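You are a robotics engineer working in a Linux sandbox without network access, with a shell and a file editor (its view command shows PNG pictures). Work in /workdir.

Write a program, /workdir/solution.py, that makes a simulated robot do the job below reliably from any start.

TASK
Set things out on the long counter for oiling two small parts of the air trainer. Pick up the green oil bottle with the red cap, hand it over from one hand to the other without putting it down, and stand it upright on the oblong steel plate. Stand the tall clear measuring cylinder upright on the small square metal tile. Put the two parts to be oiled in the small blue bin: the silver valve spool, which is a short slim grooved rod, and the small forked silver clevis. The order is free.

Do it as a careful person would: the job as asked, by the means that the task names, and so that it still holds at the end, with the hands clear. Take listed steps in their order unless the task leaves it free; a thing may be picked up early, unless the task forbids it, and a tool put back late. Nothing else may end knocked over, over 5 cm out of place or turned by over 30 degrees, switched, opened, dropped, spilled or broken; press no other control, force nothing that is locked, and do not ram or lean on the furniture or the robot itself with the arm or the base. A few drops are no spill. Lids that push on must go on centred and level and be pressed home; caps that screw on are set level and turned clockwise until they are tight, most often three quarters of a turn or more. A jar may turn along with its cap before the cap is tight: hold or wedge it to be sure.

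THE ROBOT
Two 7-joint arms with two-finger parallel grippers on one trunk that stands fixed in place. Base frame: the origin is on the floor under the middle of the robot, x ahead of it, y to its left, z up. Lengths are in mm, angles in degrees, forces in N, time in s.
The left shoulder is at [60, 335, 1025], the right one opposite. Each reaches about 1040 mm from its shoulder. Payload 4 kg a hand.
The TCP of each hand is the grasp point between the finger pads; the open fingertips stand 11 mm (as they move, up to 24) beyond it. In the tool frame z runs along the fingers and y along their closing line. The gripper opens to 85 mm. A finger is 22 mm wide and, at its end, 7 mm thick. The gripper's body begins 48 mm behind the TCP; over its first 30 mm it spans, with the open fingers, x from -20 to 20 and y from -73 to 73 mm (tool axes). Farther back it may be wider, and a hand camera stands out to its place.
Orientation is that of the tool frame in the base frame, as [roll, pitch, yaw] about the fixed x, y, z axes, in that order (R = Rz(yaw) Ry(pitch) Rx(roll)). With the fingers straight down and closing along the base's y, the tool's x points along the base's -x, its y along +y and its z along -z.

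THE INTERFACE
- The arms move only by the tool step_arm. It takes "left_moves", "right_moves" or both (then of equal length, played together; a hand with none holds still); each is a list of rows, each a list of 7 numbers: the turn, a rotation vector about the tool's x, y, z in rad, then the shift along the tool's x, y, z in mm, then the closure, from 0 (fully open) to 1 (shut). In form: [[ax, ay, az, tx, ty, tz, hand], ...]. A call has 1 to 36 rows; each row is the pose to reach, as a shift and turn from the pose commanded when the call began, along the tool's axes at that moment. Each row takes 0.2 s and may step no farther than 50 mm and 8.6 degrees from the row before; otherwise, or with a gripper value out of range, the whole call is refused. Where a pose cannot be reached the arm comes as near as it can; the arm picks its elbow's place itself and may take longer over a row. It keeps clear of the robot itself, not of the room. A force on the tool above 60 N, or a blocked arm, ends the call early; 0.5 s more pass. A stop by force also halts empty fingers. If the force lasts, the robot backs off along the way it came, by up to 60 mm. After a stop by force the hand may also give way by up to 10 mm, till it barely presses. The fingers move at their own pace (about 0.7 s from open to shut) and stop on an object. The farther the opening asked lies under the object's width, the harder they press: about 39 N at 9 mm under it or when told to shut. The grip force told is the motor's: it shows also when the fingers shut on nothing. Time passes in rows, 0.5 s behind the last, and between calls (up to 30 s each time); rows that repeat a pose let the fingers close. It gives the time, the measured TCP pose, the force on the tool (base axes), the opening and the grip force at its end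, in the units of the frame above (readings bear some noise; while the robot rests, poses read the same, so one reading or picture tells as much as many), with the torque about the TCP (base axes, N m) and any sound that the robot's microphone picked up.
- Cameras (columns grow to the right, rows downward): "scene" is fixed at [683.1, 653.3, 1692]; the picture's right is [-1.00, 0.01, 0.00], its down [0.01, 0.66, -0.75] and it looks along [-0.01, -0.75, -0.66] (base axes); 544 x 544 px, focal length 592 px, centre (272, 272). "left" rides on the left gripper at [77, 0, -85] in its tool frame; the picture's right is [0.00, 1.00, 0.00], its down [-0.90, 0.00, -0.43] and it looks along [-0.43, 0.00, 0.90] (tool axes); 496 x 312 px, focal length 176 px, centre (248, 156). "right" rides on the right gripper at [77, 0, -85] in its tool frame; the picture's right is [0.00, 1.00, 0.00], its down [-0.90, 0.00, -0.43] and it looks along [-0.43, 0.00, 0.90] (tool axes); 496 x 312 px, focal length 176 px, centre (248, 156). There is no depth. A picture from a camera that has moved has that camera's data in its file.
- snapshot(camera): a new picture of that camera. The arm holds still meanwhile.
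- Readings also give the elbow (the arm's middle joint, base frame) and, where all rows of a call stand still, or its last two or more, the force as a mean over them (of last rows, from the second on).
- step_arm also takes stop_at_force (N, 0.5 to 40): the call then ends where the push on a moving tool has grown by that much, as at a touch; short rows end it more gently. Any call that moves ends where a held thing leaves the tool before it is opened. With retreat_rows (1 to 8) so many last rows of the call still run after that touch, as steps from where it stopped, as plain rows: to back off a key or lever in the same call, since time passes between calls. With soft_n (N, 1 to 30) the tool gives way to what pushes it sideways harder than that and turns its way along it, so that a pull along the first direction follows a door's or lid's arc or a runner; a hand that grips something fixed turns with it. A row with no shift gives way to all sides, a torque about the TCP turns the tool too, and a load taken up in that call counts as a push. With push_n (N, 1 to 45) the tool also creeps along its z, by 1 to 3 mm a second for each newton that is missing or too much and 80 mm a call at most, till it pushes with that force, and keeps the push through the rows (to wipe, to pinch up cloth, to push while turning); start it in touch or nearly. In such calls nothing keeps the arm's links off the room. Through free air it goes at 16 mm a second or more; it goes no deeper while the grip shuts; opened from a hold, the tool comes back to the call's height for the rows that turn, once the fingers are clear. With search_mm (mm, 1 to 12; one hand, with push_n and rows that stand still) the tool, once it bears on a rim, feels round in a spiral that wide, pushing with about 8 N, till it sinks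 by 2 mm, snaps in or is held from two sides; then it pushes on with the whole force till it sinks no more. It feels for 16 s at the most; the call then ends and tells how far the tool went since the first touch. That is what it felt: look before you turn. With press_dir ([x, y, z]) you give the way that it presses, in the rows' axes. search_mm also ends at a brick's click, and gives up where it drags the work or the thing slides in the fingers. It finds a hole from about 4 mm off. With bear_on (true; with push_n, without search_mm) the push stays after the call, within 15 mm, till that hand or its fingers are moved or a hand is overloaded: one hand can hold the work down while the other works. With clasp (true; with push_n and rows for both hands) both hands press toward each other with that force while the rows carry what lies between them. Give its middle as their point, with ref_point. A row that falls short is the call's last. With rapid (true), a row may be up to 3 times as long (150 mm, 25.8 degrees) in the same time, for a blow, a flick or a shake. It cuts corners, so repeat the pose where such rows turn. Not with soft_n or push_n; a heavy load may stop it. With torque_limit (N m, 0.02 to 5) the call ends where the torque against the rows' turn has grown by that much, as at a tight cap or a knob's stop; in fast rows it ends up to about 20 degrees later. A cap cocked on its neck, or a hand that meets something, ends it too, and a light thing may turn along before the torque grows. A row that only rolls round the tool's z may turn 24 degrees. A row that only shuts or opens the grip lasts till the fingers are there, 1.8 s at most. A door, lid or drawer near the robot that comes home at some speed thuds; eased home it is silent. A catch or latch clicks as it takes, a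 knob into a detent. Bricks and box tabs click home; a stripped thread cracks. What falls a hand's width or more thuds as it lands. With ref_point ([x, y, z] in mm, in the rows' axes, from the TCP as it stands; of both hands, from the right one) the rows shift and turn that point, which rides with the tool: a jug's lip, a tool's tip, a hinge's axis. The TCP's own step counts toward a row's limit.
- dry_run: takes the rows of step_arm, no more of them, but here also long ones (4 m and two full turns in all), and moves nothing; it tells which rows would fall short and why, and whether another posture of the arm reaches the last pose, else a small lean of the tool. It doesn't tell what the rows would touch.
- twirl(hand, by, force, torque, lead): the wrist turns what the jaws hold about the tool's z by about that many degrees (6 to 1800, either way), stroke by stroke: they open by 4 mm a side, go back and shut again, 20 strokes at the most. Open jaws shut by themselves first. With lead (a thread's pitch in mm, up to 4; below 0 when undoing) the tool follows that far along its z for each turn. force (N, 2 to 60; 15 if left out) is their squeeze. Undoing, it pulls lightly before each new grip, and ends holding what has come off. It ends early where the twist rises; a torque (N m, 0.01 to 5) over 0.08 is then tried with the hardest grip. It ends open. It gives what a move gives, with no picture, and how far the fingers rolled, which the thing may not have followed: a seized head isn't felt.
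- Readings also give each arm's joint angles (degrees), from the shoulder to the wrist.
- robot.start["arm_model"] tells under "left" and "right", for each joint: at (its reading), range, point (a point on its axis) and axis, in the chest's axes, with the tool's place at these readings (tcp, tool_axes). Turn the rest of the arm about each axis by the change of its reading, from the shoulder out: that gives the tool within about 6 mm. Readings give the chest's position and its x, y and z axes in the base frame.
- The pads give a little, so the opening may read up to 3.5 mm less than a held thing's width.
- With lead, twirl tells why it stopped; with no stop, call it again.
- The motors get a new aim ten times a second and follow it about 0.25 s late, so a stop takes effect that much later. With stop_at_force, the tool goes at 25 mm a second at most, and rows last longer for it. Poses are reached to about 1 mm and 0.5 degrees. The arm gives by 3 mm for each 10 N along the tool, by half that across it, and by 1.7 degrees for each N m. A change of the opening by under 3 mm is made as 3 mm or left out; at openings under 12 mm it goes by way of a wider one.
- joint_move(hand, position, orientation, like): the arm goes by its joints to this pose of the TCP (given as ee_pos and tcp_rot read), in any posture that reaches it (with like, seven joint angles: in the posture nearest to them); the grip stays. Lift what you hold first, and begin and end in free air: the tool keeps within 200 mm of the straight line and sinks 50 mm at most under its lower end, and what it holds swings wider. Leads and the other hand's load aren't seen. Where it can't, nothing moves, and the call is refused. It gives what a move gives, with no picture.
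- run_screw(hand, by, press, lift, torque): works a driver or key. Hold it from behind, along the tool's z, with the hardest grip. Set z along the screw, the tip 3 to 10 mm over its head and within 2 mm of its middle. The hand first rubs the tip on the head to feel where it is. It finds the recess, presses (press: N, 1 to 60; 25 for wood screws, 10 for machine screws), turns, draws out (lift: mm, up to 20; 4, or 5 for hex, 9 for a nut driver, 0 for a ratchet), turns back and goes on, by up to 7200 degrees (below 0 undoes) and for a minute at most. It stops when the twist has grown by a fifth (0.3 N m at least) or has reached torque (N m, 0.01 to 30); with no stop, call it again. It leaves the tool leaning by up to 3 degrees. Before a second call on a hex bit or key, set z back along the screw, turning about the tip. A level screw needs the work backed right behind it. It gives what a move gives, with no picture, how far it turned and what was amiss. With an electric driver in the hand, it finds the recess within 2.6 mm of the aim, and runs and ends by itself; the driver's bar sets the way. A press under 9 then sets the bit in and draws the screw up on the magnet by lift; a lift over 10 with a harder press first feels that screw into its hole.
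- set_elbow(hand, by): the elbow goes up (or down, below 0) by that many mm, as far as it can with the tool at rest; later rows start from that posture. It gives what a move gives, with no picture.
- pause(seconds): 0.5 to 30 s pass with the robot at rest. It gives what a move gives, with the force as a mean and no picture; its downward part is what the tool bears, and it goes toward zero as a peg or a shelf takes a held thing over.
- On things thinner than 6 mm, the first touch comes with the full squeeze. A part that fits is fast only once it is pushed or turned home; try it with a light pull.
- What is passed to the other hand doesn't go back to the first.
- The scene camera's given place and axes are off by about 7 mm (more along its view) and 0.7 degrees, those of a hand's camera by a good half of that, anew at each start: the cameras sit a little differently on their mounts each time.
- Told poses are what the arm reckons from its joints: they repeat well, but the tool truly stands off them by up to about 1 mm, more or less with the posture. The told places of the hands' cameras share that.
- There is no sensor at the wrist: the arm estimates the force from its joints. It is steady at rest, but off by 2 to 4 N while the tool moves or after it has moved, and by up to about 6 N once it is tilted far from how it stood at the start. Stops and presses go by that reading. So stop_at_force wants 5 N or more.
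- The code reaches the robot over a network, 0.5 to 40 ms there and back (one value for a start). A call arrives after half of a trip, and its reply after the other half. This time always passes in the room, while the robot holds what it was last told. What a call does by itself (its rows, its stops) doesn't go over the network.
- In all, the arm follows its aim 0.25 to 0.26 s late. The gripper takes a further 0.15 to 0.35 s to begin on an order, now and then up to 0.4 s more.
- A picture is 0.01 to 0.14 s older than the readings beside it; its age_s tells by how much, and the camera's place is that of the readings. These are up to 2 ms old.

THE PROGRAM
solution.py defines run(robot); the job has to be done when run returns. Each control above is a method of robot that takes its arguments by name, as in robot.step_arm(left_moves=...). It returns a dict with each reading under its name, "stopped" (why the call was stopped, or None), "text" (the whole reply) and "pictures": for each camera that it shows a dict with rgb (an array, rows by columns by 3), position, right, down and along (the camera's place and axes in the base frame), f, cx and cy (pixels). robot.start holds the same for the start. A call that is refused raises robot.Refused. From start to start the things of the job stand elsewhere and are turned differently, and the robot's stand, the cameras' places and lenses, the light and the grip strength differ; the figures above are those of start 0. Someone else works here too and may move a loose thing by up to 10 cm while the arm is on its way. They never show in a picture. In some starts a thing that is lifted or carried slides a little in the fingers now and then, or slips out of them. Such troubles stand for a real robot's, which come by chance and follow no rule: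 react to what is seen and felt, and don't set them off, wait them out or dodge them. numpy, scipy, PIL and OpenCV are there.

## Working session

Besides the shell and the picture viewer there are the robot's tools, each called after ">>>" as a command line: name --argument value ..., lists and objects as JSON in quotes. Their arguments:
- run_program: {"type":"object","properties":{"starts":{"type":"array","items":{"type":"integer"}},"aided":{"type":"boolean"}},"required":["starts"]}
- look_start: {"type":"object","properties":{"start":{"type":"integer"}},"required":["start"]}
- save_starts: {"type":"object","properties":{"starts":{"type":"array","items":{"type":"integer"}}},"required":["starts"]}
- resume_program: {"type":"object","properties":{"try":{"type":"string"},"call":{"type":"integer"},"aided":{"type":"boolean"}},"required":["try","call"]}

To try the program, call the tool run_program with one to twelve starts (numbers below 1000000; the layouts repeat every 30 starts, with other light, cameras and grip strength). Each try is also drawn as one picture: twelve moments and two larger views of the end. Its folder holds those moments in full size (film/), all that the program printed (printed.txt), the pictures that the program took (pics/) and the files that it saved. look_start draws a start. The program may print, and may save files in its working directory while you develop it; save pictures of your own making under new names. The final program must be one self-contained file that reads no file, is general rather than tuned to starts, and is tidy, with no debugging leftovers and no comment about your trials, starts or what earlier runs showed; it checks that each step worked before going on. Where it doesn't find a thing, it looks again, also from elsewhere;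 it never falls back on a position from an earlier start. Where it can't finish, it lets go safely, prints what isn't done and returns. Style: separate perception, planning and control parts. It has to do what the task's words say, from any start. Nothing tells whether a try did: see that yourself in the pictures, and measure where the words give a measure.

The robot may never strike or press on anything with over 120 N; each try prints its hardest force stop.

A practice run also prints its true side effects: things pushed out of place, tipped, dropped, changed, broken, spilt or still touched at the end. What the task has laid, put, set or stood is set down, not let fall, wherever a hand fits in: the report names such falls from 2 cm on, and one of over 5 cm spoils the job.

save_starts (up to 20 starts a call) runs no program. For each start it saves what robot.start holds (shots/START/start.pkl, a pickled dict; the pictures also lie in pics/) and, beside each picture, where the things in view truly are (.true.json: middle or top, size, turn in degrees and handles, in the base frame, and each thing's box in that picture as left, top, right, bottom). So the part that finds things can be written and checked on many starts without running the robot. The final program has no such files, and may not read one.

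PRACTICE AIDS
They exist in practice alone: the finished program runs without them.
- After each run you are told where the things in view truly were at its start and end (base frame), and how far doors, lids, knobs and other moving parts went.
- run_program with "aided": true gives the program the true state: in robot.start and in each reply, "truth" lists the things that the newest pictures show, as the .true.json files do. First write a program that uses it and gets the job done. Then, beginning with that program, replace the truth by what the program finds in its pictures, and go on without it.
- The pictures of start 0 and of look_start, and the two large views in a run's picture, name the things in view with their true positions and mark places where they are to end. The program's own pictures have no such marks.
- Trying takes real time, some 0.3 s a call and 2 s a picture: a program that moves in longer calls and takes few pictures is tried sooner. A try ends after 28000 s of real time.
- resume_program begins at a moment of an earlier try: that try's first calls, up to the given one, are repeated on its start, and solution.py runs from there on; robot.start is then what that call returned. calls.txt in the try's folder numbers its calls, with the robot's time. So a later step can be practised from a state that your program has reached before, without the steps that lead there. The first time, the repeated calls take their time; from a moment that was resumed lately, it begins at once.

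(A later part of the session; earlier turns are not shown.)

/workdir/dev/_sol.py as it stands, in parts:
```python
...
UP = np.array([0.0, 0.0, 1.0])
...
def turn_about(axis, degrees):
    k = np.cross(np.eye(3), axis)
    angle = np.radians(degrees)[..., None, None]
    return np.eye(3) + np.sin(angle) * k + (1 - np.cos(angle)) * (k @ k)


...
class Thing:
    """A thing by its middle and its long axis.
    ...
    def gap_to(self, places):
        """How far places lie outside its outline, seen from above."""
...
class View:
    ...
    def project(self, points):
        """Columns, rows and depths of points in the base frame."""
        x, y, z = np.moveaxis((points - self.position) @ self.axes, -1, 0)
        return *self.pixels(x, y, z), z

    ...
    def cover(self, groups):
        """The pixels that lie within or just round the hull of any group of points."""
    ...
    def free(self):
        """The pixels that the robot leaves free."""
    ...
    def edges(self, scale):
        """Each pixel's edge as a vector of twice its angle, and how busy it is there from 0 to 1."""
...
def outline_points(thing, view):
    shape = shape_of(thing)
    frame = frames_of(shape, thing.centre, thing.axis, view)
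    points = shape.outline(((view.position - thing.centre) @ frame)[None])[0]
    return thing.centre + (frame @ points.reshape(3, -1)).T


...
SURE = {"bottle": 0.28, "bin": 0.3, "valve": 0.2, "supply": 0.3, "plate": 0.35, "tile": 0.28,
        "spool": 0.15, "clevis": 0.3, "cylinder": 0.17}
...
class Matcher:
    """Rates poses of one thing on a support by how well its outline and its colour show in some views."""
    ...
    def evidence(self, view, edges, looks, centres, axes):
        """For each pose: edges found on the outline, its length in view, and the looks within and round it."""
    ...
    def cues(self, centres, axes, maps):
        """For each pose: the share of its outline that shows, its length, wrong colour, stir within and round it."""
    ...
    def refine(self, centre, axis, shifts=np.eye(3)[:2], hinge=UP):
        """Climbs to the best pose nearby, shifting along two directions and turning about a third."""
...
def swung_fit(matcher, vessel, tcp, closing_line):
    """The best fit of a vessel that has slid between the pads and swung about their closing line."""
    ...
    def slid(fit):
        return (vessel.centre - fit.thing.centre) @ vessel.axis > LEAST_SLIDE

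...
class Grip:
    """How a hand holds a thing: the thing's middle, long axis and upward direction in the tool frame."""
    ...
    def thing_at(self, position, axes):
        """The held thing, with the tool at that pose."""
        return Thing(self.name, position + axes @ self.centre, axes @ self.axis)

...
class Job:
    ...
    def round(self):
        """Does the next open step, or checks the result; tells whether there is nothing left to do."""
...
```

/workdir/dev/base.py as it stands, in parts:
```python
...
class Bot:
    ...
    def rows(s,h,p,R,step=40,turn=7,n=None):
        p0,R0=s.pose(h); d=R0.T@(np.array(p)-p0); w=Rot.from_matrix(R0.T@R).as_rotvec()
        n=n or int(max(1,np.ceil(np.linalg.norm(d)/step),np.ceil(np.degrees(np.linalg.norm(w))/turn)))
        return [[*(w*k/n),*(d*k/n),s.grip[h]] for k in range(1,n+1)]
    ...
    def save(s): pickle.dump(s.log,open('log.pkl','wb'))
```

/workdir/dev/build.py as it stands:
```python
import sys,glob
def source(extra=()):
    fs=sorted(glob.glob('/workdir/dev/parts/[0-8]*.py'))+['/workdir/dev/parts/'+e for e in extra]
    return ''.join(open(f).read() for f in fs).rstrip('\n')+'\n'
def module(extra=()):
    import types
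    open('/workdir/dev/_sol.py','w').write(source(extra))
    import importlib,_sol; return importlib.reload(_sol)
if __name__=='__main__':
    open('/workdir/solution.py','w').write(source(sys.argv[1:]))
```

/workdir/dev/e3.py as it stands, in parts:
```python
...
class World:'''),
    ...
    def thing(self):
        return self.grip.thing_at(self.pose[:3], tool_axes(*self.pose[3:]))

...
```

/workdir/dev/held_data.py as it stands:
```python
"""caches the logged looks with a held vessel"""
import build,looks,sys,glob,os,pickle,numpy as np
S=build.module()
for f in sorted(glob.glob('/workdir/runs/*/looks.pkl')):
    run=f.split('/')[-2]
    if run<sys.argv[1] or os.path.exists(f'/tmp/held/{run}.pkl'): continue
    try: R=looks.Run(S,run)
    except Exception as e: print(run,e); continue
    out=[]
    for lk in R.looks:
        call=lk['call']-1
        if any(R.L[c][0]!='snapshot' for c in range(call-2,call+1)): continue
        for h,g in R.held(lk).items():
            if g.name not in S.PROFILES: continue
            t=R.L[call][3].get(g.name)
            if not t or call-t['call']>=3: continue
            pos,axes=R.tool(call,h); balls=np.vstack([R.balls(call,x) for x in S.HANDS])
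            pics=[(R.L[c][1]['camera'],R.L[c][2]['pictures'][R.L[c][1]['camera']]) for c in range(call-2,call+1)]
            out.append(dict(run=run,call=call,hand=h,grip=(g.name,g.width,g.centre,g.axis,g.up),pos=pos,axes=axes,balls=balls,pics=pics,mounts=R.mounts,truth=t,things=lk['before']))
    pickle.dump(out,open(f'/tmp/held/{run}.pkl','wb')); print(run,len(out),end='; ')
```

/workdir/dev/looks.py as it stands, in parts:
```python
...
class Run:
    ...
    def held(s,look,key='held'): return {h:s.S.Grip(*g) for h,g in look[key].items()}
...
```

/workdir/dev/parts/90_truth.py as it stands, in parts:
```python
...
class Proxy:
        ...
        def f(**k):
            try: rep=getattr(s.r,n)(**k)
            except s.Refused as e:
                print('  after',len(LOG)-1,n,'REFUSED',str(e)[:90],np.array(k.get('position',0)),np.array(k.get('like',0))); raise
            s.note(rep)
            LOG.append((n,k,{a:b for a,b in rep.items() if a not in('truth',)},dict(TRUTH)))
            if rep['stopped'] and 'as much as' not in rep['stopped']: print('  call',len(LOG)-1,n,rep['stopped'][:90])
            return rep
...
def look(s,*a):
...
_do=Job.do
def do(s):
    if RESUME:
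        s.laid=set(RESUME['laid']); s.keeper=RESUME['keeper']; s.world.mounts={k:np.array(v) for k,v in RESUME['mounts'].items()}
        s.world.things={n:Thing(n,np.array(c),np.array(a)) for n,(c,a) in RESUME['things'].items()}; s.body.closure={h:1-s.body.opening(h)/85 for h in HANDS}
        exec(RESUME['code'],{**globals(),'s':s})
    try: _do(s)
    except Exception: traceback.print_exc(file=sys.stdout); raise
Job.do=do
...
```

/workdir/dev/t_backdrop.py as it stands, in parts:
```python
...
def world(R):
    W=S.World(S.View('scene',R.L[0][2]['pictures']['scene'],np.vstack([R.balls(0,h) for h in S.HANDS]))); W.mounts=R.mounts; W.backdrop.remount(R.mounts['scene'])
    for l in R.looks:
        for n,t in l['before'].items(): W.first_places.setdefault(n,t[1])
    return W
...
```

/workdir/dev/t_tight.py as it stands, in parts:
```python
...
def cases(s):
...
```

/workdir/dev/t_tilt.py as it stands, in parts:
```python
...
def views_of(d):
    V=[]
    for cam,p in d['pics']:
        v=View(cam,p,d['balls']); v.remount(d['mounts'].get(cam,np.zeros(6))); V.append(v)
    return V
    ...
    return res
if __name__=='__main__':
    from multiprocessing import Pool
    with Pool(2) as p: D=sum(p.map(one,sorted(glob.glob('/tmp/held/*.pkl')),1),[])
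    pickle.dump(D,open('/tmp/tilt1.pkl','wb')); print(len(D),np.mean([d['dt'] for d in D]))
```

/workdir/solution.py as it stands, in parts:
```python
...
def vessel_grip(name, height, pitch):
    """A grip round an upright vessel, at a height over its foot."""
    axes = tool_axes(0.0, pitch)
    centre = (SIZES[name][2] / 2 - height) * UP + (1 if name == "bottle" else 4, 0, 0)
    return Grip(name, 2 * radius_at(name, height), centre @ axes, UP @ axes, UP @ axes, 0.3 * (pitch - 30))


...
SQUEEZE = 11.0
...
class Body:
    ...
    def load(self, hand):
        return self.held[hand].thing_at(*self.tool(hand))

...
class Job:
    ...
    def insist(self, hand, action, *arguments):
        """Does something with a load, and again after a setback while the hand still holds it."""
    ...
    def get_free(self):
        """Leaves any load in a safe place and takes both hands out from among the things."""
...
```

>>> run_program --starts '[241,146,105,101]' --aided true

```text
start 241: the program ran to its end; ended at 591 s after 450 calls; force stops 0; side effects: none; picture: runs/046_start241/film.png
truly, at the start (base frame, mm): air tool oil can middle [774.0, -285.0, 985.0], turned -71.0 degrees; steel slide plate middle [883.0, -119.0, 906.0], turned 22.0 degrees; measuring cylinder middle [606.0, 44.0, 985.0], turned 35.0 degrees; polished metal tile middle [856.0, 67.0, 904.0], turned 80.0 degrees; valve spool middle [879.0, 320.0, 983.0], turned -90.0 degrees; bin blue top [719.0, 206.0, 903.0], turned -86.0 degrees; rod clevis middle [607.0, -262.0, 910.0], turned -138.0 degrees
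truly, at the end (base frame, mm): air tool oil can middle [883.0, -118.0, 997.0], turned -143.0 degrees; steel slide plate middle [883.0, -119.0, 906.0], turned 22.0 degrees; measuring cylinder middle [854.0, 67.0, 994.0], turned 34.0 degrees; polished metal tile middle [856.0, 67.0, 904.0], turned 80.0 degrees; valve spool middle [691.0, 203.0, 911.0], turned -87.0 degrees; bin blue top [719.0, 206.0, 903.0], turned -86.0 degrees; rod clevis middle [735.0, 202.0, 913.0], turned -41.0 degrees; counter reset button middle [703.0, 470.0, 1108.0], slid to -0.0 (shut 0.0, open 5.0); relay box stop button middle [703.0, 525.0, 1108.0], slid to -0.0 (shut 0.0, open 5.0); relay box start button middle [703.0, 580.0, 1108.0], slid to -0.0 (shut 0.0, open 5.0)
truly, parts that move: counter reset button slides from 0 (shut) to 5 (open) mm: -0 at the start, -0 to -0 on the way, -0 at the end; relay box stop button slides from 0 (shut) to 5 (open) mm: -0 at the start, -0 to -0 on the way, -0 at the end; relay box start button slides from 0 (shut) to 5 (open) mm: -0 at the start, -0 to -0 on the way, -0 at the end; relay box power switch turns from 0 (shut) to 90 (open) degrees: 0 at the start, 0 to 0 on the way, 0 at the end; fourth cupboard right door turns from 0 (shut) to 100 (open) degrees: 0 at the start, 0 to 0 on the way, 0 at the end; fourth cupboard left door turns from 0 (shut) to 100 (open) degrees: 0 at the start, 0 to 0 on the way, 0 at the end
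17 bottle l 7 
  call 107 slid bottle to 45
  call 107 LEANS bottle pitch 18.0 -> 22.0 true tilt 4
  call 113 release bottle true tilt 0 pitch 22
118 cylinder r 36 
  call 156 release cylinder true tilt 2 pitch 32
161 clevis l 16 
  call 192 step_arm stopped in row 6 (left hand): the held thing left the tool; the commanded pose is now the 
Planning anew: the left hand has no hold of the clevis.
218 clevis l 24 
  call 239 step_arm stopped in row 15 (left hand): the held thing left the tool; the commanded pose is now the
Planning anew: the left hand has no hold of the clevis.
263 clevis l 26 
  call 284 step_arm stopped in row 15 (left hand): the held thing left the tool; the commanded pose is now the
Planning anew: the left hand has no hold of the clevis.
309 clevis l 29 
375 spool l 6 
calls 451 looks 80 cpu 208

start 146: the program ran to its end; ended at 491 s after 400 calls; force stops 0; side effects: none; picture: runs/046_start146/film.png
truly, at the start (base frame, mm): air tool oil can middle [627.0, -597.0, 985.0], turned -46.0 degrees; steel slide plate middle [689.0, -300.0, 906.0], turned 63.0 degrees; measuring cylinder middle [552.0, -145.0, 985.0], turned -134.0 degrees; polished metal tile middle [774.0, 37.0, 904.0], turned 89.0 degrees; valve spool middle [907.0, 270.0, 983.0], turned -90.0 degrees; bin blue top [648.0, 16.0, 903.0], turned 98.0 degrees; rod clevis middle [455.0, -79.0, 910.0], turned 52.0 degrees; parts bin middle [648.0, 16.0, 925.0], turned 98.0 degrees
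truly, at the end (base frame, mm): air tool oil can middle [689.0, -299.0, 997.0], turned 45.0 degrees; steel slide plate middle [689.0, -300.0, 906.0], turned 63.0 degrees; measuring cylinder middle [772.0, 37.0, 994.0], turned -120.0 degrees; polished metal tile middle [774.0, 37.0, 904.0], turned 89.0 degrees; valve spool middle [628.0, 11.0, 911.0], turned -82.0 degrees; bin blue top [648.0, 16.0, 903.0], turned 98.0 degrees; rod clevis middle [663.0, 21.0, 913.0], turned 53.0 degrees; relay box stop button middle [703.0, 475.0, 1108.0], slid to -0.0 (shut 0.0, open 5.0); relay box start button middle [703.0, 530.0, 1108.0], slid to -0.0 (shut 0.0, open 5.0); relay box power switch middle [709.0, 610.0, 1148.0], turned to 0.0 degrees (shut 0.0, open 90.0)
truly, parts that move: counter reset button slides from 0 (shut) to 5 (open) mm: -0 at the start, -0 to -0 on the way, -0 at the end; relay box power switch turns from 0 (shut) to 90 (open) degrees: 0 at the start, 0 to 0 on the way, 0 at the end; relay box stop button slides from 0 (shut) to 5 (open) mm: -0 at the start, -0 to -0 on the way, -0 at the end; relay box start button slides from 0 (shut) to 5 (open) mm: -0 at the start, -0 to -0 on the way, -0 at the end; air trainer valve lever turns from -28 (shut) to 28 (open) degrees: -28 at the start, -28 to -28 on the way, -28 at the end
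17 cylinder l 36 
  call 63 release cylinder true tilt 0 pitch 32
68 bottle r 8 
  call 101 slid bottle to 140
Planning anew: the load has slid too far in the right hand.
  call 105 release bottle true tilt 5 pitch 22
  call 110 moved bottle [ -1.1 -15.5   0. ]
113 bottle r 38 
  call 140 slid bottle to 141
Planning anew: the load has slid too far in the right hand.
  call 144 release bottle true tilt 1 pitch 22
152 bottle r 38 
  call 246 release bottle true tilt 0 pitch 22
251 clevis r 34 
312 spool l -1 
calls 401 looks 84 cpu 200

start 105: the program ran to its end; ended at 437 s after 358 calls; force stops 0; side effects: none; picture: runs/046_start105/film.png
truly, at the start (base frame, mm): air tool oil can middle [659.0, -400.0, 985.0], turned -89.0 degrees; steel slide plate middle [855.0, -279.0, 906.0], turned 134.0 degrees; measuring cylinder middle [696.0, -232.0, 985.0], turned -45.0 degrees; polished metal tile middle [537.0, 51.0, 904.0], turned 13.0 degrees; valve spool middle [780.0, 191.0, 983.0], turned -90.0 degrees; bin blue top [775.0, 25.0, 903.0], turned 27.0 degrees; rod clevis middle [543.0, -206.0, 910.0], turned 133.0 degrees
truly, at the end (base frame, mm): air tool oil can middle [855.0, -278.0, 997.0], turned -163.0 degrees; steel slide plate middle [855.0, -279.0, 906.0], turned 134.0 degrees; measuring cylinder middle [538.0, 51.0, 994.0], turned -45.0 degrees; polished metal tile middle [537.0, 51.0, 904.0], turned 13.0 degrees; valve spool middle [753.0, 11.0, 911.0], turned -64.0 degrees; bin blue top [775.0, 25.0, 903.0], turned 27.0 degrees; rod clevis middle [782.0, 10.0, 913.0], turned 116.0 degrees; relay box stop button middle [703.0, 475.0, 1108.0], slid to -0.0 (shut 0.0, open 5.0); relay box start button middle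 [703.0, 530.0, 1108.0], slid to -0.0 (shut 0.0, open 5.0)
truly, parts that move: counter reset button slides from 0 (shut) to 5 (open) mm: -0 at the start, -0 to -0 on the way, -0 at the end; relay box stop button slides from 0 (shut) to 5 (open) mm: -0 at the start, -0 to -0 on the way, -0 at the end; relay box start button slides from 0 (shut) to 5 (open) mm: -0 at the start, -0 to -0 on the way, -0 at the end
17 clevis r 4 
  call 30 moved clevis [53.5  9.   0. ]
Planning anew: the clevis isn't where it was.
34 clevis r 21 
  call 51 step_arm stopped in row 16 (right hand): the held thing left the tool; the commanded pose is now th
Planning anew: the right hand has no hold of the clevis.
77 cylinder r 33 
  call 123 release cylinder true tilt 0 pitch 32
128 bottle l 7 
  call 214 release bottle true tilt 0 pitch 18
219 clevis l 15 
287 spool l -14 
calls 359 looks 69 cpu 156

start 101: the program ran to its end; ended at 415 s after 371 calls; force stops 0; side effects: none; picture: runs/046_start101/film.png
truly, at the start (base frame, mm): air tool oil can middle [698.0, -484.0, 985.0], turned 2.0 degrees; steel slide plate middle [888.0, 63.0, 906.0], turned 82.0 degrees; measuring cylinder middle [524.0, -334.0, 985.0], turned -85.0 degrees; polished metal tile middle [789.0, -173.0, 904.0], turned -141.0 degrees; valve spool middle [930.0, 320.0, 983.0], turned -90.0 degrees; bin blue top [662.0, 215.0, 903.0], turned -145.0 degrees; rod clevis middle [640.0, -135.0, 910.0], turned -47.0 degrees; parts bin middle [662.0, 215.0, 925.0], turned -145.0 degrees
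truly, at the end (base frame, mm): air tool oil can middle [890.0, 63.0, 997.0], turned 68.0 degrees; steel slide plate middle [888.0, 63.0, 906.0], turned 82.0 degrees; measuring cylinder middle [788.0, -171.0, 994.0], turned -76.0 degrees; polished metal tile middle [789.0, -173.0, 904.0], turned -141.0 degrees; valve spool middle [647.0, 202.0, 911.0], turned -56.0 degrees; bin blue top [662.0, 215.0, 903.0], turned -145.0 degrees; rod clevis middle [675.0, 220.0, 913.0], turned -10.0 degrees
truly, parts that move: counter reset button slides from 0 (shut) to 5 (open) mm: -0 at the start, -0 to -0 on the way, -0 at the end; relay box stop button slides from 0 (shut) to 5 (open) mm: -0 at the start, -0 to -0 on the way, -0 at the end; relay box start button slides from 0 (shut) to 5 (open) mm: -0 at the start, -0 to -0 on the way, -0 at the end
17 bottle r 14 
  call 48 slid bottle to 138
  call 48 WRONG bottle [ 0.9  6.2 -0.1] tilt 6
Planning anew: the load has slid too far in the right hand.
  call 59 WRONG bottle [-2.3  5.7 -0.1] tilt 6
  call 61 release bottle true tilt 6 pitch 22
  call 66 moved bottle [  3.8 -22.4   0. ]
69 cylinder l 36 
  call 119 release cylinder true tilt 1 pitch 32
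124 bottle r 44 
  call 153 slid bottle to 142
Planning anew: the load has slid too far in the right hand.
  call 157 release bottle true tilt 0 pitch 22
165 bottle r 44 
  call 245 release bottle true tilt 0 pitch 18
250 clevis l 18 
316 spool l -2 
calls 372 looks 77 cpu 148
```

```bash
cd /workdir/dev; tail -3 ../solution.py | cut -c1-150; diff -r parts parts_v3 | grep -c '^[<>]'; cat resume228.py; echo ----; cat resume.py; ls ../runs | tail -5
```

```text
    t=time.process_time()
    try: _run(Proxy(robot))
    finally: pickle.dump(LOG,open('log.pkl','wb')); pickle.dump(LOOKS,open('looks.pkl','wb')); print('calls',len(LOG),'looks',len(LOOKS),'cpu %.0f'%(t
60
import pickle,build,numpy as np
L=pickle.load(open('/workdir/runs/035_start228/log.pkl','rb')); lk=pickle.load(open('/workdir/runs/035_start228/looks.pkl','rb'))[-1]
def pl(x): return {k:pl(v) for k,v in x.items()} if isinstance(x,dict) else np.array(x).tolist()
things={n:(pl(t[1]),pl(t[2])) for n,t in lk['after'].items() if n!='bottle'}
things['cylinder']=([801,-47,994.],[0,0,1.]); things['clevis']=([568,90,913.],[0.07,0.998,0])
code='''s.world.first_places={n:t.centre for n,t in s.world.things.items()}; s.world.first_places['bottle']=np.zeros(3); s.giver='right'
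s.body.closure['left']=1-(68-SQUEEZE)/85
s.body.held['left']=vessel_grip('bottle',35,22.).holding(np.array([700,-241,1035.]),np.array([699.1,-238.8,985.3]),Rotation.from_euler('xyz',[-179.0,-68.0,-72.6],degrees=True).as_matrix()); print(s.body.pose('left'),s.body.joints('left'))
try: s.insist('left',s.stand_on_goal,'left')
except Setback as e: print('Planning anew:',e); s.get_free(); s.look()
'''
R=dict(start=dict(arm_model=pl(L[0][2]['arm_model'])),keeper='left',laid=[],mounts=pl(lk['mounts']),things=things,code=code)
src=build.source(['90_truth.py']).replace('RESUME={}',f'RESUME={R!r}').replace("s.Refused=r.Refused;","s.Refused=r.Refused; s.start['pictures']=r.snapshot(camera='scene')['pictures'];")
src=src.replace("                poses = None\n","                poses = None; print('posture off',expected,body.joints(hand))\n")
open('/workdir/solution.py','w').write(src)
----
"""resume.py RUN CALL keeper laid,laid [code]: builds solution.py for resume_program"""
import sys,pickle,build,numpy as np
run,call,keeper,laid=sys.argv[1],int(sys.argv[2]),sys.argv[3],sys.argv[4].split(',')
L=pickle.load(open(f'/workdir/runs/{run}/log.pkl','rb')); lk=[l for l in pickle.load(open(f'/workdir/runs/{run}/looks.pkl','rb')) if l['call']-1<=call][-1]
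def pl(x): return {k:pl(v) for k,v in x.items()} if isinstance(x,dict) else np.array(x).tolist()
R=dict(start=dict(arm_model=pl(L[0][2]['arm_model'])),keeper=None if keeper=='-' else keeper,laid=laid,mounts=pl(lk['mounts']),things={n:(pl(t[1]),pl(t[2])) for n,t in lk['after'].items()},code=sys.argv[5] if len(sys.argv)>5 else '')
open('/workdir/solution.py','w').write(build.source(['90_truth.py']).replace('RESUME={}',f'RESUME={R!r}'))
045_start241
046_start101
046_start105
046_start146
046_start241
```

```bash
cd /workdir/dev; cat > resume241.py <<'E'
import pickle,build,numpy as np
L=pickle.load(open('/workdir/runs/046_start241/log.pkl','rb')); lk=[l for l in pickle.load(open('/workdir/runs/046_start241/looks.pkl','rb')) if l['call']<=125][-1]
def pl(x): return {k:pl(v) for k,v in x.items()} if isinstance(x,dict) else np.array(x).tolist()
things={n:(pl(t[1]),pl(t[2])) for n,t in lk['after'].items() if n!='cylinder'}
code='''s.world.first_places={n:t.centre for n,t in s.world.things.items()}; s.world.first_places['bottle']=np.zeros(3); s.world.first_places['cylinder']=np.zeros(3); s.giver='left'
g=vessel_grip('cylinder',95,32.); s.body.closure['right']=1-(g.width-SQUEEZE)/85; s.body.closure['left']=0.0
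s.body.held['right']=g
try: s.insist('right',s.stand_on_goal,'right')
except Setback as e: print('Planning anew:',e); s.get_free(); s.look()
'''
R=dict(start=dict(arm_model=pl(L[0][2]['arm_model'])),keeper='right',laid=[],mounts=pl(lk['mounts']),things=things,code=code)
src=build.source(['90_truth.py']).replace('RESUME={}',f'RESUME={R!r}').replace("s.Refused=r.Refused;","s.Refused=r.Refused; s.start['pictures']=r.snapshot(camera='scene')['pictures'];").replace("    try: _do(s)\n","    try: pass\n")
open('/workdir/solution.py','w').write(src); print(things)
E
python3 resume241.py
```

```text
{'bin': ([719.375, 205.5, 925.0], [0.9977786007011222, 0.066617294923393, 0.0]), 'valve': ([881.875, -474.5, 918.0], [-0.030160637119349985, 0.9995450645011235, 0.0]), 'supply': ([878.0, 320.625, 937.5], [0.13191861612747272, 0.9912605503695849, 0.0]), 'plate': ([882.0, -118.625, 906.0], [0.9291935741643387, 0.369593427608909, 0.0]), 'tile': ([856.25, 67.25, 904.5], [0.17919812958404804, 0.9838130057859464, 0.0]), 'clevis': ([606.625, -261.5, 910.0], [-0.7412548972814208, -0.6712236417590715, 0.0]), 'spool': ([878.0, 319.125, 983.0], [-0.004203660824688355, 0.9999911645788031, 0.0]), 'bottle': ([882.9722823570476, -117.79523181833332, 997.0], [0.0, 0.0, 1.0])}
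```

>>> resume_program --try "041_start241" --call 151 --aided true

```text
start 241: the program ran to its end; ended at 230 s after 30 calls; force stops 0; side effects: none; picture: runs/047_start241/film.png
truly, at the start (base frame, mm): air tool oil can middle [774.0, -285.0, 985.0], turned -71.0 degrees; steel slide plate middle [883.0, -119.0, 906.0], turned 22.0 degrees; measuring cylinder middle [606.0, 44.0, 985.0], turned 35.0 degrees; polished metal tile middle [856.0, 67.0, 904.0], turned 80.0 degrees; valve spool middle [879.0, 320.0, 983.0], turned -90.0 degrees; bin blue top [719.0, 206.0, 903.0], turned -86.0 degrees; rod clevis middle [607.0, -262.0, 910.0], turned -138.0 degrees
truly, at the end (base frame, mm): air tool oil can middle [883.0, -118.0, 997.0], turned -139.0 degrees; steel slide plate middle [883.0, -119.0, 906.0], turned 22.0 degrees; measuring cylinder middle [872.0, 75.0, 994.0], turned 26.0 degrees; polished metal tile middle [856.0, 67.0, 904.0], turned 80.0 degrees; valve spool middle [879.0, 320.0, 983.0], turned -90.0 degrees; bin blue top [719.0, 206.0, 903.0], turned -86.0 degrees; rod clevis middle [607.0, -262.0, 910.0], turned -138.0 degrees; parts bin middle [719.0, 206.0, 925.0], turned -86.0 degrees; power supply box middle [875.0, 320.0, 937.0], turned -98.0 degrees; counter reset button middle [703.0, 470.0, 1108.0], slid to -0.0 (shut 0.0, open 5.0); relay box stop button middle [703.0, 525.0, 1108.0], slid to -0.0 (shut 0.0, open 5.0); relay box start button middle [703.0, 580.0, 1108.0], slid to -0.0 (shut 0.0, open 5.0)
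truly, parts that move: counter reset button slides from 0 (shut) to 5 (open) mm: -0 at the start, -0 to -0 on the way, -0 at the end; relay box stop button slides from 0 (shut) to 5 (open) mm: -0 at the start, -0 to -0 on the way, -0 at the end; relay box start button slides from 0 (shut) to 5 (open) mm: -0 at the start, -0 to -0 on the way, -0 at the end
  call 3 slid cylinder to 125
  call 3 WRONG cylinder [-11.5  -8.    2.2] tilt 9
  call 8 slid cylinder to 113
  call 8 LEANS cylinder pitch 32.0 -> 38.2 true tilt 9
  call 8 WRONG cylinder [-13.1  -8.5  12.8] tilt 9
Trying again: the cylinder has come to lean in the right hand.
  call 24 slid cylinder to 128
  call 24 release cylinder true tilt 2 pitch 38
  call 29 moved cylinder [8.5 5.4 0. ]
Not done: the cylinder isn't known to be set out on or in the tile.
Not done: the clevis isn't known to be set out on or in the bin.
Not done: the spool isn't known to be set out on or in the bin.
calls 30 looks 7 cpu 14
```

>>> resume_program --try "041_start241" --call 131 --aided true

```text
start 241: the program ran to its end; ended at 211 s after 27 calls; force stops 0; side effects: none; picture: runs/048_start241/film.png
truly, at the start (base frame, mm): air tool oil can middle [774.0, -285.0, 985.0], turned -71.0 degrees; steel slide plate middle [883.0, -119.0, 906.0], turned 22.0 degrees; measuring cylinder middle [606.0, 44.0, 985.0], turned 35.0 degrees; polished metal tile middle [856.0, 67.0, 904.0], turned 80.0 degrees; valve spool middle [879.0, 320.0, 983.0], turned -90.0 degrees; bin blue top [719.0, 206.0, 903.0], turned -86.0 degrees; rod clevis middle [607.0, -262.0, 910.0], turned -138.0 degrees
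truly, at the end (base frame, mm): air tool oil can middle [883.0, -118.0, 997.0], turned -139.0 degrees; steel slide plate middle [883.0, -119.0, 906.0], turned 22.0 degrees; measuring cylinder middle [857.0, 68.0, 994.0], turned 33.0 degrees; polished metal tile middle [856.0, 67.0, 904.0], turned 80.0 degrees; valve spool middle [879.0, 320.0, 983.0], turned -90.0 degrees; bin blue top [719.0, 206.0, 903.0], turned -86.0 degrees; rod clevis middle [607.0, -262.0, 910.0], turned -138.0 degrees; parts bin middle [719.0, 206.0, 925.0], turned -86.0 degrees; power supply box middle [875.0, 320.0, 937.0], turned -98.0 degrees; counter reset button middle [703.0, 470.0, 1108.0], slid to -0.0 (shut 0.0, open 5.0); relay box stop button middle [703.0, 525.0, 1108.0], slid to -0.0 (shut 0.0, open 5.0); relay box start button middle [703.0, 580.0, 1108.0], slid to -0.0 (shut 0.0, open 5.0)
truly, parts that move: counter reset button slides from 0 (shut) to 5 (open) mm: -0 at the start, -0 to -0 on the way, -0 at the end; relay box stop button slides from 0 (shut) to 5 (open) mm: -0 at the start, -0 to -0 on the way, -0 at the end; relay box start button slides from 0 (shut) to 5 (open) mm: -0 at the start, -0 to -0 on the way, -0 at the end
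  call 3 slid cylinder to 109
  call 3 LEANS cylinder pitch 32.0 -> 37.1 true tilt 5
  call 21 release cylinder true tilt 0 pitch 37
Not done: the clevis isn't known to be set out on or in the bin.
Not done: the spool isn't known to be set out on or in the bin.
calls 27 looks 6 cpu 9
```

```bash
cd /workdir/dev; export OMP_NUM_THREADS=1 OPENBLAS_NUM_THREADS=1; python3 held_data.py 046; cat > p_tilt.py <<'E'
import build,sys,pickle,numpy as np,cv2
S=build.module()
from _sol import *
from t_tilt import views_of
from PIL import Image
np.set_printoptions(precision=2,suppress=True,linewidth=200)
D=pickle.load(open(f'/tmp/held/{sys.argv[1]}.pkl','rb')); rows=[]
for d in [d for d in D if d['call'] in map(int,sys.argv[2:])]:
    g=Grip(*d['grip']); load=g.thing_at(d['pos'],d['axes']); line=d['axes'][:,1]; V=views_of(d); m=Matcher(load,V,{},None); shifts=np.array([load.axis,np.cross(load.axis,line)])
    T=np.array(d['truth']['centre']); ts=[m.refine(T,turn_about(line,s*d['truth']['tilt'])@UP,shifts,line) for s in(-1,1)]; t=max(ts,key=lambda f:f.score)
    sw=swung_fit(m,load,d['pos'],line); fl=max((m.refine(load.centre-s*load.axis,load.axis,shifts,load.axis) for s in range(0,91,6)),key=lambda f:f.score)
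    print(d['call'],'tilt',d['truth']['tilt'])
    for nm,f in(('near truth',t),('swung',sw),('flat',fl)):
        print('  ',nm,'%.3f'%f.score,f.thing.centre-T,'tilt %.1f'%np.degrees(np.arccos(min(1,f.thing.axis[2]))),[ (v.camera,m.evidence(v,*mp,f.thing.centre[None],f.thing.axis[None])[0,:2].round()) for v,mp in zip(V,m.fine)],np.ravel(m.cues(f.thing.centre[None],f.thing.axis[None],m.fine)))
    tiles=[]
    for v in V:
        if v.camera not in('scene',d['hand']): continue
        c,r,_=v.project(T); Z=4 if v.camera=='scene' else 2.5; h=int(210/Z); x0,y0=int(np.clip(c-h,0,v.rgb.shape[1]-2*h)),int(np.clip(r-h,0,v.rgb.shape[0]-2*h))
        im=np.uint8(v.rgb*np.where(v.free,1,.6)[...,None])[y0:y0+2*h,x0:x0+2*h]; im=cv2.resize(im,(420,420),interpolation=cv2.INTER_CUBIC); k=420/(2*h); tiles.append(im.copy())
        for f,col in((t,(0,200,0)),(sw,(255,0,0)),(fl,(0,0,255))):
            for x,y in zip(*v.project(outline_points(f.thing,v))[:2]): cv2.circle(im,(int((x+.5-x0)*k),int((y+.5-y0)*k)),1,col,-1)
        tiles.append(im)
    rows.append(np.hstack(tiles))
Image.fromarray(np.vstack(rows)).save('strip.png')
E
python3 p_tilt.py 047_start241 3 8 16 20
```

```text
046_start101 30; 046_start105 20; 046_start146 29; 046_start241 21; 047_start241 6; 048_start241 5; 3 tilt 9
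   near truth 0.243 [-4.14 -2.82  3.49] tilt 9.0 [('scene', array([ 38., 100.], dtype=float32)), ('left', array([0., 0.], dtype=float32)), ('right', array([104., 232.], dtype=float32))] [  0.36 332.28   0.     0.33   0.29]
   swung 0.268 [-16.35 -11.4  -53.41] tilt 4.4 [('scene', array([ 4., 97.], dtype=float32)), ('left', array([0., 0.], dtype=float32)), ('right', array([148., 323.], dtype=float32))] [  0.32 419.32   0.     0.16   0.45]
   flat 0.212 [-11.5   -7.96   2.19] tilt 0.1 [('scene', array([ 12., 109.], dtype=float32)), ('left', array([0., 0.], dtype=float32)), ('right', array([113., 286.], dtype=float32))] [  0.27 394.95   0.     0.22   0.35]
8 tilt 9
   near truth 0.228 [-3.02 -2.02  3.24] tilt 9.5 [('scene', array([23., 81.], dtype=float32)), ('left', array([0., 0.], dtype=float32)), ('right', array([ 97., 232.], dtype=float32))] [  0.32 312.35   0.     0.29   0.35]
   swung 0.286 [-13.06  -8.5   12.82] tilt 6.4 [('scene', array([16., 72.], dtype=float32)), ('left', array([0., 0.], dtype=float32)), ('right', array([ 90., 206.], dtype=float32))] [  0.31 278.44   0.     0.09   0.31]
   flat 0.203 [-11.3   -7.33   0.37] tilt 0.2 [('scene', array([ 17., 103.], dtype=float32)), ('left', array([0., 0.], dtype=float32)), ('right', array([102., 282.], dtype=float32))] [  0.27 385.35   0.     0.24   0.24]
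```

View /workdir/dev/strip.png

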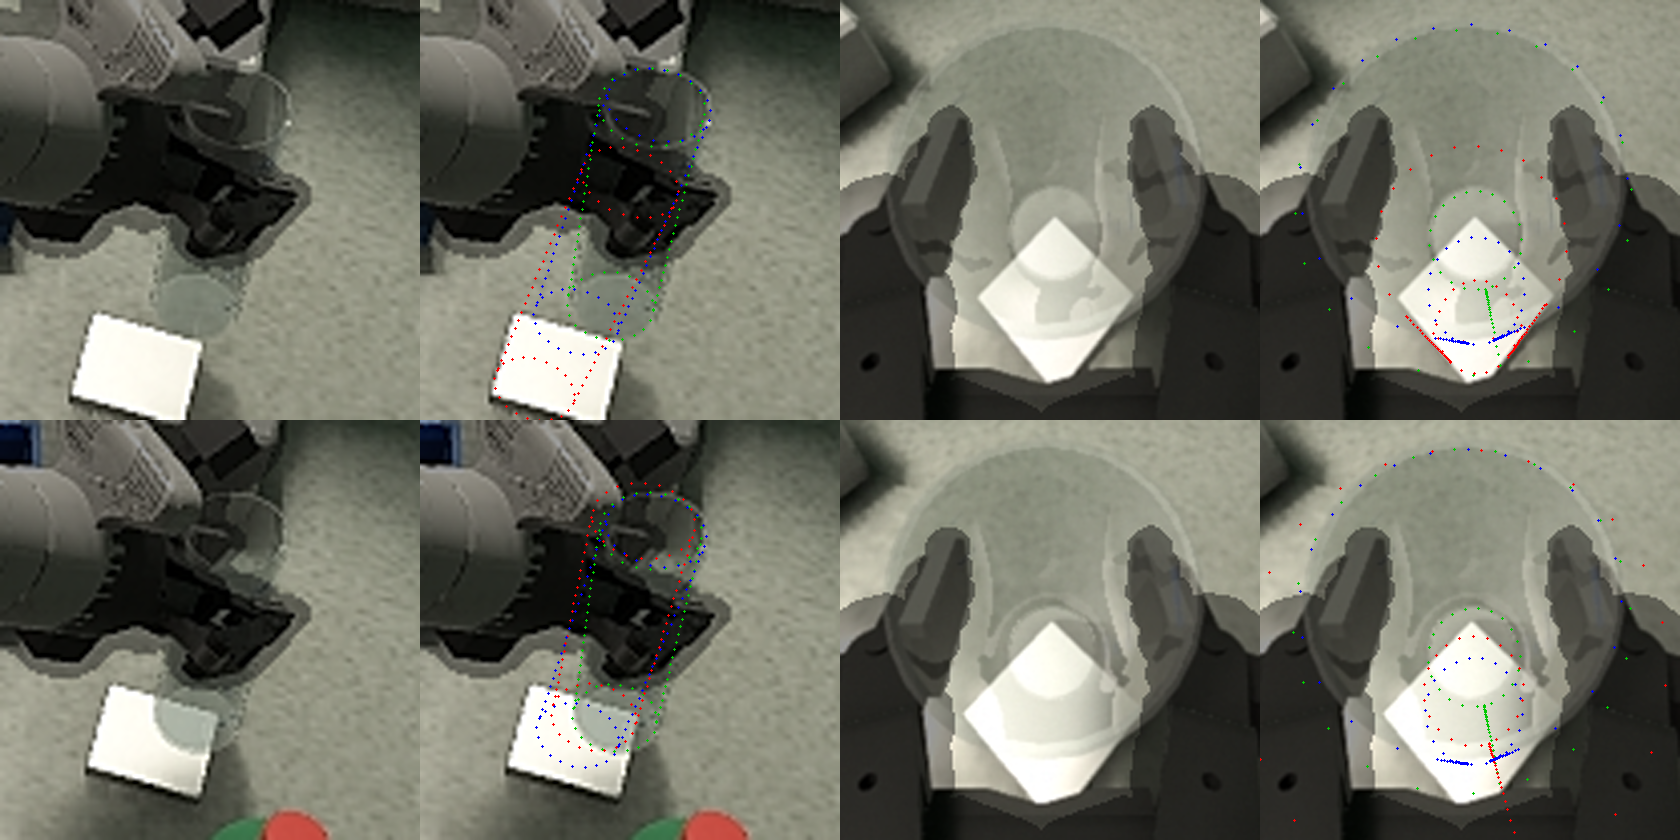

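```bash
cd /workdir/dev; export OMP_NUM_THREADS=1 OPENBLAS_NUM_THREADS=1; cat > t_tilt3.py <<'E'
"""variants of the in-hand matcher"""
import build,sys,glob,os,pickle,numpy as np,cv2,time,zlib
cv2.setNumThreads(1)
S=build.module()
from _sol import *
from t_tilt import views_of
class Plain(Matcher):
    def rate(s,c,a,maps):
        sc,shown,fault,_,_=s.cues(c,a,maps); return sc*(1-fault**2),shown
def masked(V,things):
    out=[]
    for v in V:
        w=copy(v); free=v.free.copy()
        for t in things.values():
            m=np.uint8(v.cover([outline_points(t,v)])); free&=~((m>0)&(cv2.erode(m,np.ones((13,13),np.uint8))==0))
        w.free=free; w.edge_maps=v.edge_maps; out.append(w)
    return out
def parts(M,vessel,tcp,line,views):
    m=M(vessel,views,{},None); shifts=np.array([vessel.axis,np.cross(vessel.axis,line)])
    fits=[m.refine(vessel.centre-s*vessel.axis,vessel.axis,shifts,vessel.axis) for s in range(0,91,6)]
    pl=lambda f:(f.score,f.shown,f.thing.centre,f.thing.axis)
    return [pl(f) for f in fits],pl(S.swung_fit(m,vessel,tcp,line))
def one(f):
    res=[]; rng=np.random.default_rng(zlib.crc32(f.encode()))
    for d in pickle.load(open(f,'rb')):
        g=Grip(*d['grip'])
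        if g.name!='cylinder': continue
        load=g.thing_at(d['pos'],d['axes']); line=d['axes'][:,1]; V=views_of(d); T=np.array(d['truth']['centre']); things={n:Thing(*t) for n,t in d['things'].items()}
        over='tile' in things and things['tile'].gap_to(T)<25
        base=dict(run=d['run'],call=d['call'],name=g.name,height=g.height,T=T,tilt=d['truth']['tilt'],line=line,tcp=d['pos'],over=over); cases=[(0,0,load)]
        if d['truth']['tilt']<=1 and load.axis[2]>0.999:
            for _ in range(1+over):
                lean=rng.choice([4,6,9,15])*rng.choice([-1,1]); slide=rng.choice([0,15,30]); R=turn_about(line,lean)
                c=d['pos']+R@(T-d['pos']+slide*UP+rng.uniform(-4,4)*np.cross(UP,line)); c-=line*((c-d['pos'])@line); cases.append((lean,slide,Thing(g.name,c,R@UP)))
        for v in V: [v.edges(k) for k in(1,2,4)]; v.tints
        W=masked(V,things)
        for lean,slide,p in cases:
            res.append(dict(base,lean=lean,slide=slide,prior=(p.centre,p.axis),variants={k:parts(M,p,d['pos'],line,U) for k,M,U in(('old',Matcher,V),('plain',Plain,V),('masked',Plain,W))}))
    return res
if __name__=='__main__':
    from multiprocessing import Pool
    with Pool(2) as p: D=sum(p.map(one,sorted(glob.glob('/tmp/held/*.pkl')),1),[])
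    pickle.dump(D,open('/tmp/tilt3.pkl','wb')); print(len(D))
E
cat > a_tilt3.py <<'E'
import pickle,sys,numpy as np
np.set_printoptions(precision=1,suppress=True,linewidth=200)
D=pickle.load(open('/tmp/tilt3.pkl','rb')); SURE={'bottle':.28,'cylinder':.17}; UP=np.array([0,0,1.])
ang=lambda a,b: np.degrees(np.arccos(np.clip(a@b,-1,1)))
def decide(d,k,G):
    flat,sw=d['variants'][k]; c,a=d['prior']; slid=lambda f:(c-f[2])@a>10
    if G and ang(sw[3],a)>2.5 and sw[0]>SURE[d['name']] and sw[0]>G*max(f[0] for f in flat): return 'swung',sw[2],sw[3]
    f=max(flat,key=lambda f:f[0]/(1.15 if slid(f) else 1))
    return ('slid',f[2],a) if slid(f) and f[0]>.6*SURE[d['name']] else ('same',c,a)
def err(d,c,a):
    fw=np.cross(UP,d['line']); e=(c-85*a)-(d['T']-85*UP); return abs(e@fw),abs(e[2]),ang(a,UP)
if __name__=='__main__':
 for k in D[0]['variants']:
  for G in map(float,sys.argv[1:]):
    line=f'{k:7}{G}'
    for over in(False,True):
      for leans in((0,),(4,6),(9,15)):
        X=[d for d in D if d['over']==over and abs(d['lean']) in leans and d['tilt']<=1 and (d['lean'] or d['prior'][1][2]>.999)]
        R=[decide(d,k,G) for d in X]; E=np.array([err(d,*r[1:]) for d,r in zip(X,R)])
        line+=f" | {'over' if over else 'free'}{leans[0]} n{len(X)} sw{sum(r[0]=='swung' for r in R)} foot>8:{(E[:,0]>8).sum()} >14:{(E[:,0]>14).sum()} z>12:{(E[:,1]>12).sum()}"
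    print(line.replace(' | over0','\n            | over0'))
    print('      real',[(d['run'][:3],d['call'],d['tilt'],r[0],round(ang(r[2],UP)),round(np.linalg.norm(r[1]-d['T']))) for d in D if d['tilt']>4 and d['run'][:3]>'040' for r in [decide(d,k,G)]])
E
time python3 t_tilt3.py && python3 a_tilt3.py 1.15 1.25 1.35
```

```text
Still running in the background as job /tmp/bash_jobs.1000/dbbed76a42ba (pid 14304).
```

```bash
cat /tmp/bash_jobs.1000/dbbed76a42ba/stdout
```

```text
1260
old    1.15 | free0 n336 sw0 foot>8:0 >14:0 z>12:0 | free4 n154 sw151 foot>8:6 >14:2 z>12:5 | free9 n182 sw182 foot>8:2 >14:0 z>12:2
            | over0 n186 sw2 foot>8:1 >14:0 z>12:1 | over4 n177 sw167 foot>8:8 >14:0 z>12:3 | over9 n195 sw195 foot>8:0 >14:0 z>12:5
      real [('047', 3, 9, 'swung', 4, 57), ('047', 8, 9, 'swung', 6, 20), ('047', 11, 9, 'same', 6, 20), ('048', 3, 5, 'swung', 5, 1), ('048', 7, 5, 'same', 5, 1)]
old    1.25 | free0 n336 sw0 foot>8:0 >14:0 z>12:0 | free4 n154 sw146 foot>8:10 >14:2 z>12:4 | free9 n182 sw182 foot>8:2 >14:0 z>12:2
            | over0 n186 sw1 foot>8:1 >14:0 z>12:0 | over4 n177 sw162 foot>8:13 >14:1 z>12:3 | over9 n195 sw194 foot>8:1 >14:1 z>12:6
      real [('047', 3, 9, 'swung', 4, 57), ('047', 8, 9, 'swung', 6, 20), ('047', 11, 9, 'same', 6, 20), ('048', 3, 5, 'swung', 5, 1), ('048', 7, 5, 'same', 5, 1)]
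old    1.35 | free0 n336 sw0 foot>8:0 >14:0 z>12:0 | free4 n154 sw137 foot>8:16 >14:2 z>12:5 | free9 n182 sw181 foot>8:3 >14:1 z>12:3
            | over0 n186 sw0 foot>8:0 >14:0 z>12:0 | over4 n177 sw147 foot>8:18 >14:1 z>12:6 | over9 n195 sw192 foot>8:3 >14:1 z>12:8
      real [('047', 3, 9, 'slid', 0, 14), ('047', 8, 9, 'swung', 6, 20), ('047', 11, 9, 'same', 6, 20), ('048', 3, 5, 'swung', 5, 1), ('048', 7, 5, 'same', 5, 1)]
plain  1.15 | free0 n336 sw0 foot>8:0 >14:0 z>12:0 | free4 n154 sw152 foot>8:3 >14:0 z>12:4 | free9 n182 sw182 foot>8:5 >14:0 z>12:5
            | over0 n186 sw0 foot>8:0 >14:0 z>12:1 | over4 n177 sw170 foot>8:5 >14:0 z>12:3 | over9 n195 sw194 foot>8:1 >14:1 z>12:2
      real [('047', 3, 9, 'swung', 10, 4), ('047', 8, 9, 'swung', 5, 19), ('047', 11, 9, 'swung', 5, 19), ('048', 3, 5, 'swung', 6, 1), ('048', 7, 5, 'same', 5, 1)]
plain  1.25 | free0 n336 sw0 foot>8:0 >14:0 z>12:0 | free4 n154 sw147 foot>8:7 >14:0 z>12:4 | free9 n182 sw182 foot>8:5 >14:0 z>12:5
            | over0 n186 sw0 foot>8:0 >14:0 z>12:1 | over4 n177 sw165 foot>8:8 >14:0 z>12:2 | over9 n195 sw194 foot>8:1 >14:1 z>12:2
      real [('047', 3, 9, 'swung', 10, 4), ('047', 8, 9, 'swung', 5, 19), ('047', 11, 9, 'same', 6, 20), ('048', 3, 5, 'swung', 6, 1), ('048', 7, 5, 'same', 5, 1)]
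plain  1.35 | free0 n336 sw0 foot>8:0 >14:0 z>12:0 | free4 n154 sw136 foot>8:14 >14:1 z>12:4 | free9 n182 sw181 foot>8:6 >14:0 z>12:5
            | over0 n186 sw0 foot>8:0 >14:0 z>12:1 | over4 n177 sw152 foot>8:16 >14:0 z>12:4 | over9 n195 sw192 foot>8:3 >14:2 z>12:4
      real [('047', 3, 9, 'swung', 10, 4), ('047', 8, 9, 'same', 0, 14), ('047', 11, 9, 'same', 6, 20), ('048', 3, 5, 'swung', 6, 1), ('048', 7, 5, 'same', 5, 1)]
masked 1.15 | free0 n336 sw2 foot>8:2 >14:0 z>12:0 | free4 n154 sw152 foot>8:4 >14:1 z>12:5 | free9 n182 sw182 foot>8:7 >14:0 z>12:4
            | over0 n186 sw2 foot>8:0 >14:0 z>12:0 | over4 n177 sw166 foot>8:8 >14:0 z>12:3 | over9 n195 sw194 foot>8:2 >14:1 z>12:1
      real [('047', 3, 9, 'swung', 9, 1), ('047', 8, 9, 'swung', 10, 2), ('047', 11, 9, 'swung', 10, 2), ('048', 3, 5, 'swung', 6, 2), ('048', 7, 5, 'same', 5, 1)]
masked 1.25 | free0 n336 sw0 foot>8:0 >14:0 z>12:0 | free4 n154 sw147 foot>8:9 >14:2 z>12:5 | free9 n182 sw182 foot>8:7 >14:0 z>12:4
            | over0 n186 sw1 foot>8:0 >14:0 z>12:0 | over4 n177 sw156 foot>8:16 >14:0 z>12:3 | over9 n195 sw193 foot>8:3 >14:1 z>12:2
      real [('047', 3, 9, 'swung', 9, 1), ('047', 8, 9, 'swung', 10, 2), ('047', 11, 9, 'swung', 10, 2), ('048', 3, 5, 'swung', 6, 2), ('048', 7, 5, 'same', 5, 1)]
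masked 1.35 | free0 n336 sw0 foot>8:0 >14:0 z>12:0 | free4 n154 sw137 foot>8:18 >14:2 z>12:4 | free9 n182 sw180 foot>8:9 >14:0 z>12:4
            | over0 n186 sw0 foot>8:0 >14:0 z>12:0 | over4 n177 sw143 foot>8:26 >14:0 z>12:3 | over9 n195 sw193 foot>8:3 >14:1 z>12:2
      real [('047', 3, 9, 'swung', 9, 1), ('047', 8, 9, 'swung', 10, 2), ('047', 11, 9, 'swung', 10, 2), ('048', 3, 5, 'swung', 6, 2), ('048', 7, 5, 'same', 5, 1)]
```

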